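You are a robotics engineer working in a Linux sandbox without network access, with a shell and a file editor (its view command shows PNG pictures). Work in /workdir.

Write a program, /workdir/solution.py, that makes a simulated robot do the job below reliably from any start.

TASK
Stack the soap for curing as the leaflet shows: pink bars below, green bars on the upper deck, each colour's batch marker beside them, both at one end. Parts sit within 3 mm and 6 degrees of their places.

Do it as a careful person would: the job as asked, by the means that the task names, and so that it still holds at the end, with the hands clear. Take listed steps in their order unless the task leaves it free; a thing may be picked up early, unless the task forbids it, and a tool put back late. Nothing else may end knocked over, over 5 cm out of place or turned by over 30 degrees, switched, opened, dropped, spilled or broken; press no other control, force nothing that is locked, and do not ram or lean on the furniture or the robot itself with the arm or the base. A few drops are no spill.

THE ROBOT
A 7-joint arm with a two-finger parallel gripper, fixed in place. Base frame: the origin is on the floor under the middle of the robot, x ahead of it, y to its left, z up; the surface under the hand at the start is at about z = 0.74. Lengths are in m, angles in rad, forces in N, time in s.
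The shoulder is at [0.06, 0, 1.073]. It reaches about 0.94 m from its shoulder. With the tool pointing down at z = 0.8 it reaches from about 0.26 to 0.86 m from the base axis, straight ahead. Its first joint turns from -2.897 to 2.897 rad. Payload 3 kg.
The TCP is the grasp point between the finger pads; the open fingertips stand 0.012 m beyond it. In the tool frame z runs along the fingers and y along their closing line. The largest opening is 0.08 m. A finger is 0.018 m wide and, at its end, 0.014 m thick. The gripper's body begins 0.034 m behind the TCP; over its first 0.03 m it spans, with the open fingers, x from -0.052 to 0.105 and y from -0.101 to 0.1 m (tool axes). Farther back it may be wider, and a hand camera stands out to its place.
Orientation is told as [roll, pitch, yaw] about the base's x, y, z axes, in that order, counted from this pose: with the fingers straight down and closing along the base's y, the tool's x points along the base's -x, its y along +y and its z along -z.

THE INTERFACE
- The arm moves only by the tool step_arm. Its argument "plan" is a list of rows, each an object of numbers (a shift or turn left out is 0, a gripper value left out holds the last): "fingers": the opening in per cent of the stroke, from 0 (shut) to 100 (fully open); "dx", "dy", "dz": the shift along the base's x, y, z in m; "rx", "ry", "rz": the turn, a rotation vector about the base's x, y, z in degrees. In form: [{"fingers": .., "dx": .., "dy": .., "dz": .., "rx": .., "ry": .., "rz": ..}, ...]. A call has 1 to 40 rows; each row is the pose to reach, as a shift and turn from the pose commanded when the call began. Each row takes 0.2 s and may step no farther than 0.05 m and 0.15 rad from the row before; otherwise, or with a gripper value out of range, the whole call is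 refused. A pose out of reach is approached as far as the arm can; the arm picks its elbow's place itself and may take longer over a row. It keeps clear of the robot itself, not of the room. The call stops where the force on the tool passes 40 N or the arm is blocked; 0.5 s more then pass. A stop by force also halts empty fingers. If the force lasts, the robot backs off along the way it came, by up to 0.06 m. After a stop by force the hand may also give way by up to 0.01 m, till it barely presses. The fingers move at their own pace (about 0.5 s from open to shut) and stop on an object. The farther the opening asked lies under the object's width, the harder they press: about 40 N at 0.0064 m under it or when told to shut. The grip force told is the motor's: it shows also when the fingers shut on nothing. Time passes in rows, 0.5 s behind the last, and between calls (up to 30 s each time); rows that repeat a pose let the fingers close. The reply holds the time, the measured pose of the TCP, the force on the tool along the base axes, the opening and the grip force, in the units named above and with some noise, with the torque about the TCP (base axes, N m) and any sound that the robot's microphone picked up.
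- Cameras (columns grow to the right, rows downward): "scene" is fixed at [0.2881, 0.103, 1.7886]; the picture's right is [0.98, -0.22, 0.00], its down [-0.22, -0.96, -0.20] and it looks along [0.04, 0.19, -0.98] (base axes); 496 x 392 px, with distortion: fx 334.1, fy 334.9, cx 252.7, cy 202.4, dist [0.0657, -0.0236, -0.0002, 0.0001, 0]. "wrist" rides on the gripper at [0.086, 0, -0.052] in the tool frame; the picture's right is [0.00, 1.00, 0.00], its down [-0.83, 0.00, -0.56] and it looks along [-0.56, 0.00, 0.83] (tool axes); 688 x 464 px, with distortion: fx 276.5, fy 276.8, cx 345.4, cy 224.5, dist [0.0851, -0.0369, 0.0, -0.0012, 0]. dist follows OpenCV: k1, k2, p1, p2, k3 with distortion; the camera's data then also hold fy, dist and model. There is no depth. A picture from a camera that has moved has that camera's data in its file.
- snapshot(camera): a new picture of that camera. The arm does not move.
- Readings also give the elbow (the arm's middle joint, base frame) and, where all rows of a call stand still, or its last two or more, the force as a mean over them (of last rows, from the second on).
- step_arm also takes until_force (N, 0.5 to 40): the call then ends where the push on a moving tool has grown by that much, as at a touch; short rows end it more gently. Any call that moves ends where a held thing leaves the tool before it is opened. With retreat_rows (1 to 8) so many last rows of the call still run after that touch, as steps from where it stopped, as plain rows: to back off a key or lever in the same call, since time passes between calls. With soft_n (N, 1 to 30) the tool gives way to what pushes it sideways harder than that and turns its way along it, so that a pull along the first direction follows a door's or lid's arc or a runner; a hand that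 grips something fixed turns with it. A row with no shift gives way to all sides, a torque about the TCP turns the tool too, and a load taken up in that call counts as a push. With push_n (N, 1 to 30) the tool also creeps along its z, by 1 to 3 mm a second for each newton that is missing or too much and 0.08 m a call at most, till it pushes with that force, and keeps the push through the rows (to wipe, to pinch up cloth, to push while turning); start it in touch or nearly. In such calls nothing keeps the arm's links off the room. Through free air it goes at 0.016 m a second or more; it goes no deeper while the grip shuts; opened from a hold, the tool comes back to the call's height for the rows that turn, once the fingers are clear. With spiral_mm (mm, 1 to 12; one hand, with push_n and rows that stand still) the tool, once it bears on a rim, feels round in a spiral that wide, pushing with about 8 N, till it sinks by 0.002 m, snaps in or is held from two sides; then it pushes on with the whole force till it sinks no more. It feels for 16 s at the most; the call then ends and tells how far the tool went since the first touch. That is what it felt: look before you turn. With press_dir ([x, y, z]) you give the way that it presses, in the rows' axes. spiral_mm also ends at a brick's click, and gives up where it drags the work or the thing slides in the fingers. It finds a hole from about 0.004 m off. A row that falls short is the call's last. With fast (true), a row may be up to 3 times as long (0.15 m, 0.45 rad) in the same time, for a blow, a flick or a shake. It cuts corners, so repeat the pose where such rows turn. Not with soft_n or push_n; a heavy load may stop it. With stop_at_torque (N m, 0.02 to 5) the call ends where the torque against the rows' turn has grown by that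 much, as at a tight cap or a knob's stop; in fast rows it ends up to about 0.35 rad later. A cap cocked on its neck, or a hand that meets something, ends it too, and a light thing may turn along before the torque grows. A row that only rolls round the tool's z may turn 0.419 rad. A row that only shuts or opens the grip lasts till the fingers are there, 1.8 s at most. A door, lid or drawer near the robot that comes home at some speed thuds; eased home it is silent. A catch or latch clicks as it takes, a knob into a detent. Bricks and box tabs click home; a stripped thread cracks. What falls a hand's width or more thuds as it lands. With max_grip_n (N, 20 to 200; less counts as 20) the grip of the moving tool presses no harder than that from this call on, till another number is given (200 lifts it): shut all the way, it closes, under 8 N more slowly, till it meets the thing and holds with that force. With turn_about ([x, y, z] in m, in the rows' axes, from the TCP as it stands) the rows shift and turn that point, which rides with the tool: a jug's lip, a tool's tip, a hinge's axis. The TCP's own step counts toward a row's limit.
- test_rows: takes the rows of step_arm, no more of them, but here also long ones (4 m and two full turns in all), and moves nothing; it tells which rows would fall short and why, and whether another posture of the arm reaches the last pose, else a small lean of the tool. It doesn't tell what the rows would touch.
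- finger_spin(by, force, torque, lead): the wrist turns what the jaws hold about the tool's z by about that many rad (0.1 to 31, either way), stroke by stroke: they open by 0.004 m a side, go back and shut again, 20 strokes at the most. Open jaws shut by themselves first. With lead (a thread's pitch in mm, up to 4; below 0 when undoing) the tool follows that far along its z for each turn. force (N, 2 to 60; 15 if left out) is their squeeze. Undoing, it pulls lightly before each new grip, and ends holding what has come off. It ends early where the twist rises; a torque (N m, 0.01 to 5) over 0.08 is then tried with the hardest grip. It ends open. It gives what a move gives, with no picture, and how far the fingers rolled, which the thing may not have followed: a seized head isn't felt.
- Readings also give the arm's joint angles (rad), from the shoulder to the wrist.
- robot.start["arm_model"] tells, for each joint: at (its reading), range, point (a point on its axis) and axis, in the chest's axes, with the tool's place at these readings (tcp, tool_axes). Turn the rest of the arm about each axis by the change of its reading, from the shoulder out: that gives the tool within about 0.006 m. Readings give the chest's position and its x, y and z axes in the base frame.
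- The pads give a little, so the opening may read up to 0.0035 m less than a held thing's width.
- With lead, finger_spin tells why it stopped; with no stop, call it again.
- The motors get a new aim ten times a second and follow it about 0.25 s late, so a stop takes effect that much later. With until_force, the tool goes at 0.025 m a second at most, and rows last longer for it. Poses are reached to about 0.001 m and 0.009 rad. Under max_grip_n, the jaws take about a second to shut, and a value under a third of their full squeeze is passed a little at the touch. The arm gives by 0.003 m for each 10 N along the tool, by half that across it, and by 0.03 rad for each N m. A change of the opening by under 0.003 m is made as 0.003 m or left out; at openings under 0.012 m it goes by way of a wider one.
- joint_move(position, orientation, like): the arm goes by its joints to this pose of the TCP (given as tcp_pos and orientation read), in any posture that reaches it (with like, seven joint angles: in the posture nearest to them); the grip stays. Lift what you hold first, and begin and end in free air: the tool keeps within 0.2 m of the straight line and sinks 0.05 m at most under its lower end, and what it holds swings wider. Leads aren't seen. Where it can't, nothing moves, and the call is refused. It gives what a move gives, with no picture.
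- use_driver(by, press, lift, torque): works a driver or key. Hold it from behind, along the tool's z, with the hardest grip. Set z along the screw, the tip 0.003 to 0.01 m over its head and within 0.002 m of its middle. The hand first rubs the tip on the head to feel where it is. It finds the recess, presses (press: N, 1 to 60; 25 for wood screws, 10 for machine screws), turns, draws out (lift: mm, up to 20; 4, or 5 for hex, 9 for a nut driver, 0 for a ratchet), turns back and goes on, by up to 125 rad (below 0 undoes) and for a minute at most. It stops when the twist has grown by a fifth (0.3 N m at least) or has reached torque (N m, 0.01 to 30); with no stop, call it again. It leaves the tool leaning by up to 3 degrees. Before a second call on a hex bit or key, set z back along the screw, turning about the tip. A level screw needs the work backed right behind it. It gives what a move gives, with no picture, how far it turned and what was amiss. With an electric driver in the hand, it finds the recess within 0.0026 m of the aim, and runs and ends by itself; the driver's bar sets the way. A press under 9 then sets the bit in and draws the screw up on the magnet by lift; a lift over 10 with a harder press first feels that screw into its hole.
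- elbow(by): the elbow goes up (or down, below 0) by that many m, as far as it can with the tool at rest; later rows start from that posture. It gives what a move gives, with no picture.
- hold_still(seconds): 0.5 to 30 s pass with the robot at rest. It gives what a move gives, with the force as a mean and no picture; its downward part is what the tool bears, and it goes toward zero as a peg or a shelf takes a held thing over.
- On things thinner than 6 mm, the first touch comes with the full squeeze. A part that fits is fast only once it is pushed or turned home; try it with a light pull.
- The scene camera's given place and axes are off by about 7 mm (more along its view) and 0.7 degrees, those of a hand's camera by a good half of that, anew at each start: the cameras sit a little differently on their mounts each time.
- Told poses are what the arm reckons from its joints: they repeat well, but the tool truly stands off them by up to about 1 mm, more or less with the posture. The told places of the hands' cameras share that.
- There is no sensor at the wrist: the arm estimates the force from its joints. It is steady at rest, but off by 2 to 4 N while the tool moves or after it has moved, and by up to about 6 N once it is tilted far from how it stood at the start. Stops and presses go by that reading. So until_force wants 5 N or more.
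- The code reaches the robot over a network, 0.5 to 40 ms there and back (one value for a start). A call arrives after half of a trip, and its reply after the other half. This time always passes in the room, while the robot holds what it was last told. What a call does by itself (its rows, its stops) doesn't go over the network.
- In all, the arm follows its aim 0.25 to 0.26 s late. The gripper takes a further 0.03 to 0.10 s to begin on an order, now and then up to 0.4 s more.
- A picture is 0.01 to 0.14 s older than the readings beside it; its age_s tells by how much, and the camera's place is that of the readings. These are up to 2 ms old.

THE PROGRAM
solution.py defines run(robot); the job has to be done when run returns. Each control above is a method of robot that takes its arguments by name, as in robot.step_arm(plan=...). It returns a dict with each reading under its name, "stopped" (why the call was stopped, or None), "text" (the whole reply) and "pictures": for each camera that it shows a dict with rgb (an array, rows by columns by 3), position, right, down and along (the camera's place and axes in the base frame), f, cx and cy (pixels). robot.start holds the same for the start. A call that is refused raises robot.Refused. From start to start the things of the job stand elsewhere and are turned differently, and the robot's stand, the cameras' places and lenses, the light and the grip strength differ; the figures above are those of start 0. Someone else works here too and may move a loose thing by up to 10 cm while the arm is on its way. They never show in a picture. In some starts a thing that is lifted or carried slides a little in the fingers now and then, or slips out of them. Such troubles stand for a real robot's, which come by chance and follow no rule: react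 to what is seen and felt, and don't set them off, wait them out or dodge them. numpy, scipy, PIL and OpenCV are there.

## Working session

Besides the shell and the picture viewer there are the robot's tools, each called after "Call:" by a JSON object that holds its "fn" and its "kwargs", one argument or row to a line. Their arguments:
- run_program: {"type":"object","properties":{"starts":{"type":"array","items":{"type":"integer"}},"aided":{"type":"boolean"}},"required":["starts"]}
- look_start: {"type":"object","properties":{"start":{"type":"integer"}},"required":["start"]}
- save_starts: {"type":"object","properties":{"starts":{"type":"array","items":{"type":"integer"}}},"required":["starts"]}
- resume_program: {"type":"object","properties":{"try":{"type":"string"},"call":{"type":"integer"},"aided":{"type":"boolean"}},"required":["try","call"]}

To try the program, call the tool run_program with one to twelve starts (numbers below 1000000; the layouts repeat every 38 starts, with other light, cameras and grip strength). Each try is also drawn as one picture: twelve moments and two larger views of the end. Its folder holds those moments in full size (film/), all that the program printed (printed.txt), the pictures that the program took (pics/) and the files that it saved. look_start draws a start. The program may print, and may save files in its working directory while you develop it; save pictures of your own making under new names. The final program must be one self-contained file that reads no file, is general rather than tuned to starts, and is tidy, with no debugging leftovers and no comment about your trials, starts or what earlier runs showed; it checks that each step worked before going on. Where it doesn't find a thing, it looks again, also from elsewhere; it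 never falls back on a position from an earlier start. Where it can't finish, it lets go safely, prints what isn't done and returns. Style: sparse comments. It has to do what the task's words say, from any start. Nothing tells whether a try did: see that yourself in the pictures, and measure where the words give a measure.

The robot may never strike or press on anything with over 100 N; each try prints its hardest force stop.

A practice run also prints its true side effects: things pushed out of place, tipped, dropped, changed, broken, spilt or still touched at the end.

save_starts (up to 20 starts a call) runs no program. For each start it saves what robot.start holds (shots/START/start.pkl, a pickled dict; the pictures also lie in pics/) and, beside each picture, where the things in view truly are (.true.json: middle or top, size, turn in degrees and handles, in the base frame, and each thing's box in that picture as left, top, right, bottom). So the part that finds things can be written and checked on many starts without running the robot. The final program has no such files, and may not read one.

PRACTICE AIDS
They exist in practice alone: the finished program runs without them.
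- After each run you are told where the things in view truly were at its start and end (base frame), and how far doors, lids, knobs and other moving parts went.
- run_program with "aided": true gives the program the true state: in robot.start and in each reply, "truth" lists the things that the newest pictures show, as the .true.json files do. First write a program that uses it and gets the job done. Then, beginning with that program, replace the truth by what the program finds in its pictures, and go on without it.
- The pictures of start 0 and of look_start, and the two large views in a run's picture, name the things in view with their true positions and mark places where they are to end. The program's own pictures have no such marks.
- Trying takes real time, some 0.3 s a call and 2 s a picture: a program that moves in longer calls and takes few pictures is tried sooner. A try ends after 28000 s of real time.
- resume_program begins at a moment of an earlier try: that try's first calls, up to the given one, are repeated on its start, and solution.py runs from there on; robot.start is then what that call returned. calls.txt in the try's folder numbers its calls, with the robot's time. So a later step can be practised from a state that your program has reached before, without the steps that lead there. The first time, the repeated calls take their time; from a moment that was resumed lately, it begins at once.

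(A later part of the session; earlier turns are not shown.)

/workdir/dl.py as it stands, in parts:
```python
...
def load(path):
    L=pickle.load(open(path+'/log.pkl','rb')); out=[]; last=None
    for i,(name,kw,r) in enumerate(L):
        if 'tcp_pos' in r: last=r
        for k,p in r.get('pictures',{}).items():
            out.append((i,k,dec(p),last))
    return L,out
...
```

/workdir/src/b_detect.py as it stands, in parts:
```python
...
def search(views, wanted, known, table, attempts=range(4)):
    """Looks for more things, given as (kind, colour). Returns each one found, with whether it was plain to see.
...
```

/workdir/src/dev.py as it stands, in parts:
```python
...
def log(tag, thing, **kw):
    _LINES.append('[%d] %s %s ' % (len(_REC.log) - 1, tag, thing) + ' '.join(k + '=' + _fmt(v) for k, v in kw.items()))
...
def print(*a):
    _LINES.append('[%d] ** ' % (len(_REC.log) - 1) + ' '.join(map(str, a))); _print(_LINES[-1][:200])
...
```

```bash
cd /workdir; cat src/e_order.py; cat src/dev.py; cat mkres.py
```

```text
# ---------------------------------------------------------------- choosing the next move

class Planner:
    def __init__(self, things, table, kinematics):
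        self.things, self.table, self.kinematics, self.barred = things, table, kinematics, []
        self.base, self.deck = (next(t for t in things if t.kind == kind) for kind in ("base", "deck"))

        def level(rack, colour):
            # Every other slot comes first: without neighbours, a bar can be held farther down.
            slots = SLOTS[[5, 3, 1, 4, 2, 0]]
            return ([Place(rack, shift(HOLE_X, 0, -PEG), PEG, wants=("marker", colour))]
                    + [Place(rack, shift(x, 0, -SLOT_DEPTH), SLOT_DEPTH, wants=("bar", colour)) for x in slots])

        posts = [Place(self.base, shift(x, y, -PEG), PEG, ALL_ROUND, ("post", "brown"))
                 for y in (HOLE_Y, -HOLE_Y) for x in (-HOLE_X, HOLE_X)]
        top = Place(self.base, shift(z=POST_BODY + DECK_HEIGHT), PEG, wants=("deck", "wood"))
        self.steps = [level(self.base, "pink"), posts, [top], level(self.deck, "green")]

    def missing(self):
        """The places that are still empty, step by step."""
        return [[p for p in places if not any(t.place is p for t in self.things)] for places in self.steps]

    def claim(self, thing):
        """Counts a bar as placed if it stands in one of the slots that are due."""
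        for place in first(self.missing()) or ():
            for pose in place.poses:
                distance, angle = apart(place.support.T @ pose, thing.T)
                if place.wants == thing.sort and thing.kind == "bar" and distance < 0.0025 and angle < 3 * DEG:
                    thing.place, thing.pose = place, pose

    def space(self, world, *without):
        return Space([t for t in world if t not in without], self.table, self.kinematics, self.barred)

    def direct(self, world, thing, places, limit=np.inf):
        return self.space(world, thing).move(thing, places, limit)

    def parking(self, thing, stance):
        """Places where a thing can wait in one of its resting poses: spare holes, or the roomiest spots on the table."""
        if thing.kind in ("marker", "post") and stance == 0 and not thing.awry:
            racks = [self.deck] * ((thing.colour == "green") == self.deck.done) + [self.base] * (thing.colour == "pink")
            holes = [(t, hole) for t in racks for hole in HOLES]
            holes += [(t, (x, 0, HOLDER_HEIGHT)) for t in self.things if t.kind == "holder" for x in (-0.048, 0, 0.048)]
            places = [Place(t, shift(x, y, z - PEG), PEG, ALL_ROUND) for t, (x, y, z) in holes if t.upright]
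            return [p for p in places if all(t.distance(p.point[None] + (0, 0, 0.025)) > 0.01 for t in self.things)]
        return self.spots(thing, [RESTS[thing.kind][stance][0] @ turn(z=a) for a in (0, np.pi)[:1 + bool(stance)]])

    def spots(self, thing, rests):
        others, local = [t for t in self.things if t is not thing], level_grid((0, 0), 0.4, 0, 0.02).reshape(-1, 3)
        points, cloud = apply(self.table.T, local), np.vstack([t.cloud for t in others])
        room = np.min([t.distance(points + (0, 0, 0.01)) for t in others], 0).clip(0, 0.11)
        room -= 0.3 * np.maximum(0, abs(norm(points[:, :2] - self.kinematics.shoulder[:2]) - 0.52) - 0.14)
        room = np.minimum(room, self.table.margin(points) - 0.02)
        places = []
        while room.max() > 0.03 and len(places) < 12:
            k = room.argmax()
            place = Place(self.table, shift(*local[k]), 0, range(0, 360, 45), cost=1.5 * ramp(room[k], 0.1, 0.03))
            room[norm(points - points[k]) < 0.05] = 0
            near = cloud[norm(cloud - points[k]) < thing.shape.radius + 0.06]
            place.poses = [T @ S for T in place.poses for S in rests
                           if thing.at(self.table.T @ T @ S).distance(near).min(initial=1) > 0.012]
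            places += [place] if place.poses else []
        return places

    def park(self, world, thing, suits, stances=None, holding=None):
        """The cheapest move to a waiting place, in the handiest resting pose, at which the thing passes a test, or None."""
        space = self.space(world, thing)
        for stance in range(stances or (1 if thing.upright else len(RESTS[thing.kind]))):
            places = self.parking(thing, stance)
            for _ in range(12):
                move = space.move(thing, places, holding=holding)
                if move is None:
                    break
                if onward := suits(thing.at(move.goal), stance):
                    return move if onward is True else move._replace(then=onward)
                move.place.cost += 2
                move.place.poses = [T for T in move.place.poses if apart(T, move.pose)[1] > 0.8]
        return None

    def start(self, world, thing, places, stances=None):
        """The first move of bringing a thing to one of the places, if need be by stops in ever handier resting poses."""
        move, rest = self.direct(world, thing, places), [t for t in world if t is not thing]
        if move or stances == 0:
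            return move
        return self.park(world, thing, lambda t, stance: self.start(rest, t, places, stance), stances)

    def push(self, world, thing, freeing=True):
        space = self.space(world, thing)
        pegged = thing.upright and thing.kind != "bar"
        return None if pegged or thing.place or freeing and space.can_take(thing) else space.push(thing, freeing)

    def stir(self, thing):
        """A push that gains room for a wedged thing, or for a loose one next to it."""
        near = [t for t in self.things if t.kind in ("bar", "marker", "post") and t.distance(thing.cloud).min() < 0.03]
        return (first(self.push(self.things, t, False) for t in sorted(near, key=lambda t: norm(t.centre - thing.centre)))
                or self.make_way(thing, lambda world: self.push(world, thing, False), True))

    def covered(self, thing):
        return self.deck.done and thing.done and thing.colour in ("pink", "brown")

    def make_way(self, thing, start, undo=False, wanted=None):
        """A move that takes away something that keeps `start`, a function of the world, from finding a move.

        With `undo`, that may be a thing that is in its place already. `wanted` is the thing that it is all for.
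        """
        loose = [t for t in self.things if t.kind in ("bar", "marker", "post") and t not in (thing, wanted)
                 and (not t.done or undo and not self.covered(t))]
        world = [t for t in self.things if t not in loose]
        move, blockers = start(world), []
        if move is None:
            return None
        for t in sorted(loose, key=lambda t: (not t.done, -norm(t.centre - thing.centre))):
            other = move if self.space(world + [t], thing).allows(move) else start(world + [t])
            if other:
                move, world = other, world + [t]
            else:
                blockers.append(t)

        def out_of_way(t, _):
            return bool(self.space(world + [t], thing).allows(move))

        return (first(self.park(self.things, t, out_of_way) for t in blockers)
                or first(self.push(self.things, t) for t in blockers)
                or first(self.make_way(t, lambda world: self.park(world, t, out_of_way), undo, thing)
                         for t in blockers if not wanted))

    def retrieve(self, thing, places):
        """A move toward getting a strayed thing into its place if that is due, or else onto its feet."""
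        due = [p for p in places if p.wants == thing.sort][:4 if thing.kind == "post" else 1]
        spare = [] if thing.upright else self.parking(thing, 0)
        for place in spare:
            place.cost += 3
        starts = [lambda world: self.start(world, thing, due + spare), lambda world: self.push(world, thing)]
        return (first(start(self.things) for start in starts)
                or first(self.make_way(thing, start, undo) for undo in (False, True) for start in starts))

    def look_ahead(self):
        """A move that saves a green thing from ending out of reach beside the finished rack."""
        deck = self.deck.at(self.base.T @ self.steps[2][0].poses[0])
        future = [deck] + [Thing("post", "brown", self.base.T @ p.poses[0]) for p in self.steps[1]]
        future += [t for t in self.things if t.kind not in ("post", "deck")]

        def easy(thing, world):
            place, limit = (self.steps[3][3], 3.8) if thing.kind == "bar" else (self.steps[3][0], 7)
            return self.direct(world, thing, [Place(deck, place.poses[0], place.depth)], limit) is not None

        while gone := [t for t in future if t.colour == "green" and easy(t, future)]:
            future = [t for t in future if t not in gone]
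        for thing in [t for t in future if t.colour == "green"]:
            def start(world):
                return self.park(world, thing, lambda t, _: easy(t, [other for other in future if other is not thing]))

            if move := start(self.things) or self.make_way(thing, start):
                return move
        return None

    def aside(self, held, grasp):
        """A move that puts the held thing down: in a resting pose, or else as it hangs and as low as the hand can go."""
        if move := self.park(self.things, held, lambda *_: True, len(RESTS[held.kind]), grasp):
            return move
        hanging, held.awry = shift(*-held.centre[:2], -held.cloud[:, 2].min()) @ held.T, True
        for z in (0, 0.01, 0.02, 0.035):
            if move := self.space(self.things, held).move(held, self.spots(held, [shift(z=z) @ hanging]), holding=grasp):
                return move
        raise Failure(f"there is no room for putting down the {held}")

    def next_move(self, held, grasp):
        number, places = next((k, places) for k, places in enumerate(self.missing()) if places)
        if held:
            goals = [p for p in places if p.wants == held.sort and not held.awry][:1]
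            return self.space(self.things, held).move(held, goals, holding=grasp) or self.aside(held, grasp)
        for thing in self.things:
            if thing.strayed and not thing.upright and (move := self.retrieve(thing, places)):
                return move
        if number in (1, 2) and (move := self.look_ahead()):
            return move
        errands = [(place, [t for t in self.things if t.sort == place.wants and not t.done])
                   for k, place in enumerate(places) if place.wants not in [p.wants for p in places[:k]]]
        for place, things in errands:
            move, limit = None, np.inf
            for thing in things:
                carry = 2 * norm(thing.centre - place.point)
                if better := self.direct(self.things, thing, [place], limit - carry):
                    move, limit = better, better.cost + carry
            if move:
                return move
        pairs = [(thing, place) for place, things in errands[::-1] for thing in things]
        move = (first(self.start(self.things, thing, [place]) for thing, place in pairs)
                or first(self.make_way(thing, lambda world: self.start(world, thing, [place])) for thing, place in pairs)
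                or first(self.retrieve(thing, places) for thing, _ in pairs)
                or first(self.stir(thing) for thing, _ in pairs))
        if move:
            return move
        raise Failure(f"there is no room or reach for moving the {errands[0][1][0]}")


# ---- development wrapper
import pickle as _pk, time as _tm
_LINES = []
DROP = {}
def _fmt(v):
    if isinstance(v, (float, np.floating)): return '%.2f' % v
    if isinstance(v, tuple) and len(v) == 2 and isinstance(v[0], float): return '%.1fmm/%.1f°' % (1000 * v[0], v[1] / DEG)
    if isinstance(v, (list, np.ndarray)): return '(' + ' '.join('%.1f' % x for x in v) + ')'
    return str(v)
def log(tag, thing, **kw):
    _LINES.append('[%d] %s %s ' % (len(_REC.log) - 1, tag, thing) + ' '.join(k + '=' + _fmt(v) for k, v in kw.items()))
_print = print
def print(*a):
    _LINES.append('[%d] ** ' % (len(_REC.log) - 1) + ' '.join(map(str, a))); _print(_LINES[-1][:200])
class _Rec:
    def __init__(s, robot):
        s._r = robot; s.start = robot.start; s.Refused = robot.Refused; s.log = [('start', {}, s._slim(robot.start))]; s.job = None
    def _slim(s, r):
        r = dict(r); r['pictures'] = {k: {a: (cv2.imencode('.png', b)[1] if a == 'rgb' else b) for a, b in p.items()} for k, p in r.get('pictures', {}).items()}
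        return r
    def _drop(s, kw):
        j, plan = s.job, kw['plan']
        if 'rng' not in s.__dict__: s.rng = np.random.default_rng(int(1e4 * abs(s.start['pictures']['wrist']['f'])))
        if not j.held or len(plan) < 6 or 'until_force' in kw or s.rng.random() > DROP.get(j.held.kind, 0): return None
        k = s.rng.integers(1, len(plan) - 1); rows = [dict(r) for r in plan[:k + 2]]
        for r in rows[k:]: r['fingers'] = min(100, (j.arm.width + 0.004) / 0.0008)
        r = s._r.step_arm(plan=rows); print('DROP', j.held, 'row', k, 'of', len(plan), np.round(r['tcp_pos'], 3))
        s._r.hold_still(seconds=0.5)
        r = s._r.step_arm(plan=[{'fingers': 0}]); r['stopped'] = 'the held thing left the tool' if r['width'] < 0.005 else 'dev'
        return r
    def __getattr__(s, name):
        def call(**kw):
            r = s._drop(kw) if name == 'step_arm' and DROP else None
            r = r or getattr(s._r, name)(**kw); s.log.append((name, kw, s._slim(r))); j = s.job
            if name == 'snapshot' and j:
                s.log[-1][2]['state'] = dict(things=[(t.kind, t.colour, t.T.copy(), t.done) for t in j.things], moves=j.moves, held=j.things.index(j.held) if j.held else None,
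                                             fix=j.fix, cast=j.cast, table=j.planner.table.T if j.planner else None)
            if r.get('stopped') and 'as much as was asked' not in r['stopped']: print('STOP', r['stopped'])
            for k in r:
                if 'sound' in k or 'hear' in k: _LINES.append('[%d] SOUND %s' % (len(s.log) - 1, r[k]))
            return r
        return call
_init = Job.__init__
def _new_init(self, robot):
    _init(self, robot); robot.job = self
Job.__init__ = _new_init
_run = run
def run(robot):
    global _REC
    _REC = rec = _Rec(robot); t0 = _tm.time()
    try: _run(rec)
    finally:
        _pk.dump(rec.log, open('log.pkl', 'wb')); open('log.txt', 'w').write('\n'.join(_LINES) + '\n')
        _print('%d calls, %d pictures, %.0f s, cpu %.0f s' % (len(rec.log), sum(e[0] == 'snapshot' for e in rec.log), _tm.time() - t0, _tm.process_time()))
MISLEAD = 0
_next = Job.next_move
def _new_next(self):
    move = _next(self)
    if not MISLEAD or self.held or isinstance(move, Push) or self.setbacks[self.moves]: return move
    if 'rng' not in self.__dict__: self.rng = np.random.default_rng(int(1e4 * self.start_view.f[0])); self.misled = 0
    if self.misled >= 4 or self.rng.random() > (MISLEAD if move.thing.kind in ('marker', 'deck') else MISLEAD / 2): return move
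    t = move.thing; group = [t]
    if t.place: return move
    if t.kind == 'post':
        h = min((o for o in self.things if o.kind == 'holder'), key=lambda o: norm(o.centre - t.centre))
        group = [h] + [o for o in self.things if o.kind == 'post' and not o.place and norm((o.centre - h.centre)[:2]) < 0.06]
    old = [o.T for o in group]
    for _ in range(25):
        a, r = self.rng.uniform(0, 6.28), self.rng.uniform(0.02, 0.1); c = group[0].centre
        D = shift(r * np.cos(a), r * np.sin(a)) @ shift(*c) @ turn(z=self.rng.normal(0, 0.2)) @ shift(*-c)
        for o, T in zip(group, old): o.T = D @ T
        if all(self.planner.table.holds(o.cloud, 0.01).all() and all(p.distance(o.cloud).min() > 0.008 for p in self.things if p not in group) for o in group):
            other = self.planner.direct(self.things, t, [move.place])
            if other:
                self.misled += 1; print('MISLED', t, np.round(1000 * r)); return other
    for o, T in zip(group, old): o.T = T
    return move
Job.next_move = _new_next
# solution.py that goes on from the state at a snapshot of an earlier try: python mkres.py RUN CALL [survey]
import sys,pickle,base64,zlib,subprocess,numpy as np
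run,call=sys.argv[1],int(sys.argv[2]); L=pickle.load(open(f'runs/{run}/log.pkl','rb'))
k=max(i for i,e in enumerate(L[:call+1]) if 'state' in e[2]); s=L[k][2]['state']
st={a:b for a,b in L[0][2].items() if a!='text'}; st['pictures']={'wrist':dict(st['pictures']['wrist'])}; st['pictures']['wrist']['rgb']=None
def plain(o):
    if isinstance(o,np.ndarray): return o.tolist()
    if isinstance(o,np.generic): return o.item()
    if isinstance(o,dict): return {a:plain(b) for a,b in o.items()}
    if isinstance(o,(list,tuple)): return [plain(b) for b in o]
    return o
subprocess.run(['sh','build.sh'])
open('solution.py','a').write(f'''
_S,_ST={plain(s)!r},{plain(st)!r}
_run2=run
def run(robot):
    class P:
        Refused=robot.Refused; start=_ST
        def __getattr__(s,n): return getattr(robot,n)
    _ST['pictures']['wrist']['rgb']=np.zeros((464,688,3),np.uint8)
    _run2(P())
def _first(self):
    self.arm.reply=self.robot.hold_still(seconds=0.5); self.arm.aim=self.arm.T
    self.cast,self.fix=np.float32(_S['cast']),np.array(_S['fix']); self.things+=[Thing(k,c,np.array(T)) for k,c,T,_ in _S['things']]
    table=Table.__new__(Table); table.T=np.array(_S['table']); self.planner=Planner(self.things,table,self.kinematics)
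    for t,e in zip(self.things,_S['things']):
        if e[3]: t.place,t.pose=min(((p,q) for ps in self.planner.steps for p in ps if p.wants==t.sort for q in p.poses),key=lambda a:sum(apart(a[0].support.T@a[1],t.T)*np.array([1,0.01])))
    self.begun=True
    if _S['held'] is not None: del self.things[_S['held']]
    {'self.recover()' if len(sys.argv)>3 else 'pass'}
    for t in self.things: t.strayed=not t.upright
Job.first_survey=_first
''')
print('state from call',k)
```

```bash
cd /workdir; ls runs | wc -l; cat > t60.py <<'E'
import pickle,glob,numpy as np,re
out=[]
for f in sorted(glob.glob('runs/0[234]*/log.pkl')):
    try: L=pickle.load(open(f,'rb'))
    except Exception as e: continue
    for i,(n,kw,r) in enumerate(L):
        if 'joint angles' in r:
            m=re.search(r'out of reach[^\n]*',r.get('text',''))
            out.append((f[5:-8],i,n,r['joint angles'],m.group(0) if m else None, r['tcp_pos'], r['orientation']))
pickle.dump(out,open('/tmp/q.pkl','wb'))
print(len(out), len({o[0] for o in out}))
last=None
for o in out:
    if o[4]:
        if last!=o[0]: print(o[0],o[1],np.round(o[3],2),o[4][48:170])
        last=o[0]
E
time python t60.py
```

```text
160
27202 91
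020_start114 144 [ 0.74  0.25 -0.31  2.49  0.18  0.42 -1.29] row 1
020_start117 130 [ 0.76  0.53  0.23  1.9  -0.17  0.74  0.31] row 1
020_start123 124 [ 0.79  0.79 -0.24  1.54  0.22  0.84 -0.32] row 1
020_start82 118 [ 1.6   0.71 -0.28  1.73 -0.12  0.68  1.48] row 1
020_start86 142 [-0.09  0.72  0.23  1.48 -0.18  0.96  0.26] row 1
021_start86 2 [-2.77 -0.56  2.5   1.68  0.38  1.03 -0.32] row 1
022_start86 7 [-2.63 -0.33  2.37  1.54  0.24  1.36 -0.14] row 1
023_start130 17 [ 1.06  0.3  -0.3   2.6   0.7  -0.09 -0.28] row 1
024_start152 4 [ 1.23 -0.42 -0.44  2.17 -0.14  1.57  0.16] row 1
024_start153 6 [ 0.44 -0.27  0.64  2.44  0.26  1.14  0.21] row 1
024_start154 31 [ 0.83  0.61 -0.32  1.86  0.28  0.72  1.2 ] row 1
024_start155 8 [0.94 0.32 0.43 1.82 0.04 1.16 0.93] row 1
024_start156 21 [-0.28 -0.44 -0.26  2.64 -0.23  1.13 -0.35] row 1
024_start157 17 [ 0.62  0.54 -0.16  1.43  0.01  1.37 -0.4 ] row 1
024_start158 8 [ 1.08  0.63  0.33  1.34 -0.02  1.32  1.02] row 1
024_start159 35 [ 0.51  0.54 -0.22  1.92  0.19  0.7  -0.21] row 1
024_start160 59 [0.99 0.4  0.55 1.76 0.   1.08 1.39] row 1
024_start161 8 [ 1.22 -0.23  0.44  2.44  0.21  1.12  0.34] row 1
024_start162 17 [-0.31  0.59 -0.37  1.37  0.21  1.22 -0.63] row 1
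024_start163 4 [ 1.57 -0.48 -0.31  2.24 -0.12  1.57  0.14] row 1
030_start160 28 [ 0.95  0.6  -0.26  1.88 -0.04  0.64  1.43] row 1
030_start190 4 [ 0.9  -0.48 -0.24  2.24 -0.09  1.57  0.1 ] row 1
030_start237 8 [ 1.14 -0.24  0.48  2.43  0.21  1.12  0.31] row 1
030_start266 17 [ 0.69  0.48 -0.35  1.55  0.08  1.32 -0.48] row 1
030_start271 6 [ 0.78 -0.24  0.55  2.43  0.24  1.12  0.3 ] row 1
030_start277 23 [ 1.93  1.05 -0.31  1.11 -0.15  0.98  2.07] row 1
030_start284 4 [-0.05 -0.45 -0.13  2.23 -0.05  1.56  0.06] row 1
030_start308 4 [ 0.3  -0.47 -0.32  2.22 -0.12  1.57  0.12] row 1
030_start312 39 [ 0.32  0.45  0.22  2.23 -0.2   0.48  0.04] row 1
030_start343 6 [ 0.57 -0.26  0.52  2.44  0.22  1.14  0.24] row 1
030_start350 8 [1.36 0.29 0.1  1.82 0.15 1.17 0.83] row 1
030_start360 22 [ 0.13  0.53  0.34  2.03 -0.29  0.63  1.83] row 1
031_start164 17 [ 0.67  0.63 -0.32  1.32  0.1   1.41 -0.47] row 1
031_start165 17 [ 0.56  0.75 -0.38  1.12  0.13  1.48 -0.64] row 1
031_start166 49 [ 0.7   0.54  0.35  1.85 -0.35  0.59  0.32] row 1
031_start167 43 [ 0.76  0.56 -0.33  1.43  0.11  1.39 -0.35] row 1
031_start168 8 [-0.03  0.33  0.55  1.83 -0.01  1.17  0.89] row 1
031_start170 4 [ 0.13 -0.41 -0.28  2.19 -0.09  1.57  0.1 ] row 1
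031_start171 17 [ 0.64  0.62 -0.39  1.34  0.15  1.42 -0.44] row 1
031_start191 4 [ 1.1  -0.27 -0.47  2.04 -0.1   1.56  0.11] row 1
031_start193 8 [1.05 0.3  0.3  1.82 0.09 1.16 0.89] row 1
031_start194 6 [ 0.11 -0.46  0.27  2.65  0.21  1.14  0.27] row 1
032_start20 48 [ 0.17  0.81  0.32  1.31 -0.26  1.06 -3.23] row 1
032_start21 4 [ 0.67 -0.46  0.27  2.23  0.1   1.57 -0.12] row 1
032_start22 17 [ 0.72  0.54 -0.39  1.47  0.11  1.36 -0.48] row 1
032_start23 4 [ 0.14 -0.37 -0.26  2.15 -0.08  1.56  0.08] row 1
032_start24 48 [ 1.38  0.3   0.12  2.32 -0.07  0.52  0.06] row 1
032_start25 4 [ 0.97 -0.49 -0.33  2.24 -0.13  1.58  0.14] row 1
032_start26 4 [-0.1  -0.39 -0.32  2.16 -0.1   1.56  0.11] row 1
032_start27 25 [ 1.03  0.53  0.32  1.78 -0.21  0.86  0.37] row 1
032_start28 22 [ 1.3   0.4   0.25  2.17 -0.17  0.59  0.95] row 1
032_start29 12 [ 0.22  0.36 -0.39  1.94  0.38  1.    0.86] row 1
032_start30 27 [ 2.12  0.29 -0.44  2.17  0.18  0.71  1.  ] row 1
032_start31 40 [ 0.43  0.49  0.22  2.04 -0.17  0.63  0.06] row 1
033_start22 8 [ 1.58  0.69 -0.02  1.69  2.85 -0.57 -2.21] row 6 (row 6: joint 5, 6 at its end (1 is at the shoulder); short by 0.028 m and 0.017 rad)
034_start22 8 [ 1.57  0.7  -0.02  1.68  2.87 -0.58 -2.22] row 6 (row 6: joint 5, 6 at its end (1 is at the shoulder); short by 0.029 m and 0.017 rad)
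037_start22 8 [ 1.57  0.7  -0.02  1.69  2.85 -0.57 -2.21] row 5 (row 5: joint 5, 6 at its end (1 is at the shoulder); short by 0.011 m and 0.017 rad)
038_start58 12 [ 1.16  0.52 -0.32  1.7   0.43  1.02  1.15] row 1
038_start59 17 [ 0.51  0.63 -0.32  1.31  0.09  1.41 -0.48] row 1
038_start60 6 [ 0.72 -0.22  0.54  2.41  0.23  1.12  0.35] row 1
038_start61 4 [ 0.06 -0.46 -0.22  2.23 -0.08  1.57  0.09] row 1
038_start62 17 [ 0.65  0.63 -0.38  1.33  0.12  1.41 -0.52] row 1
038_start63 47 [ 1.49  0.3   0.16  2.33 -0.08  0.52  0.92] row 1
038_start64 4 [-0.1  -0.41 -0.16  2.19 -0.05  1.56  0.06] row 1
038_start65 25 [0.93 0.39 0.43 1.72 0.   1.2  0.9 ] row 1
038_start66 8 [1.05 0.38 0.44 1.74 0.03 1.15 1.07] row 1
038_start67 12 [ 0.11  0.35 -0.28  1.94  0.34  0.99  0.88] row 1
038_start68 53 [ 1.16  0.4   0.24  2.32 -0.23  0.44  1.05] row 1
038_start69 4 [ 0.52 -0.27  0.44  2.04  0.09  1.55 -0.1 ] row 1
039_start60 22 [ 1.22  0.41  0.22  2.51  1.2  -0.07 -1.3 ] row 1
040_start380 17 [ 0.51  0.48 -0.12  1.52 -0.03  1.34 -0.39] row 1
040_start381 23 [ 1.11  0.88  0.04  1.34 -0.04  0.92 -3.27] row 1
040_start382 19 [ 0.62  0.3  -0.43  1.84 -0.04  1.16 -0.86] row 1
040_start383 12 [ 1.46  0.26 -0.63  2.14  0.47  0.89  1.06] row 1
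040_start384 4 [ 0.01 -0.46 -0.12  2.24 -0.04  1.57  0.05] row 1
040_start385 30 [ 0.94  0.41 -0.25  2.25  0.38  0.34 -0.51] row 1
041_start386 8 [ 1.08  0.66  0.36  1.3  -0.04  1.33  1.04] row 1
041_start387 17 [ 0.56  0.51 -0.22  1.49  0.05  1.36 -0.28] row 1
041_start388 28 [ 0.91  0.6  -0.22  1.88 -0.08  0.64  1.46] row 1
041_start389 19 [ 0.83  0.68 -0.32  1.26 -0.    1.28 -1.31] row 1
041_start390 12 [-0.    0.34 -0.11  1.95  0.3   0.94  1.08] row 1
041_start391 6 [ 1.67 -0.47 -0.2   2.66 -0.16  1.14 -0.16] row 1
041_start392 17 [ 0.72  0.6  -0.37  1.38  0.12  1.4  -0.48] row 1
041_start393 4 [ 1.02 -0.37 -0.49  2.12 -0.14  1.57  0.15] row 1
041_start394 4 [ 1.02 -0.28 -0.42  2.05 -0.1   1.55  0.09] row 1
041_start395 8 [ 1.09  0.44  0.48  1.66 -0.01  1.18  1.09] row 1
041_start396 46 [ 0.28  0.37  0.27  2.22 -0.17  0.57  0.45] row 1
041_start397 36 [-0.33  0.56 -0.28  1.91  0.23  0.7   0.41] row 1
real	0m4.064s
user	0m1.627s
sys	0m2.337s
```

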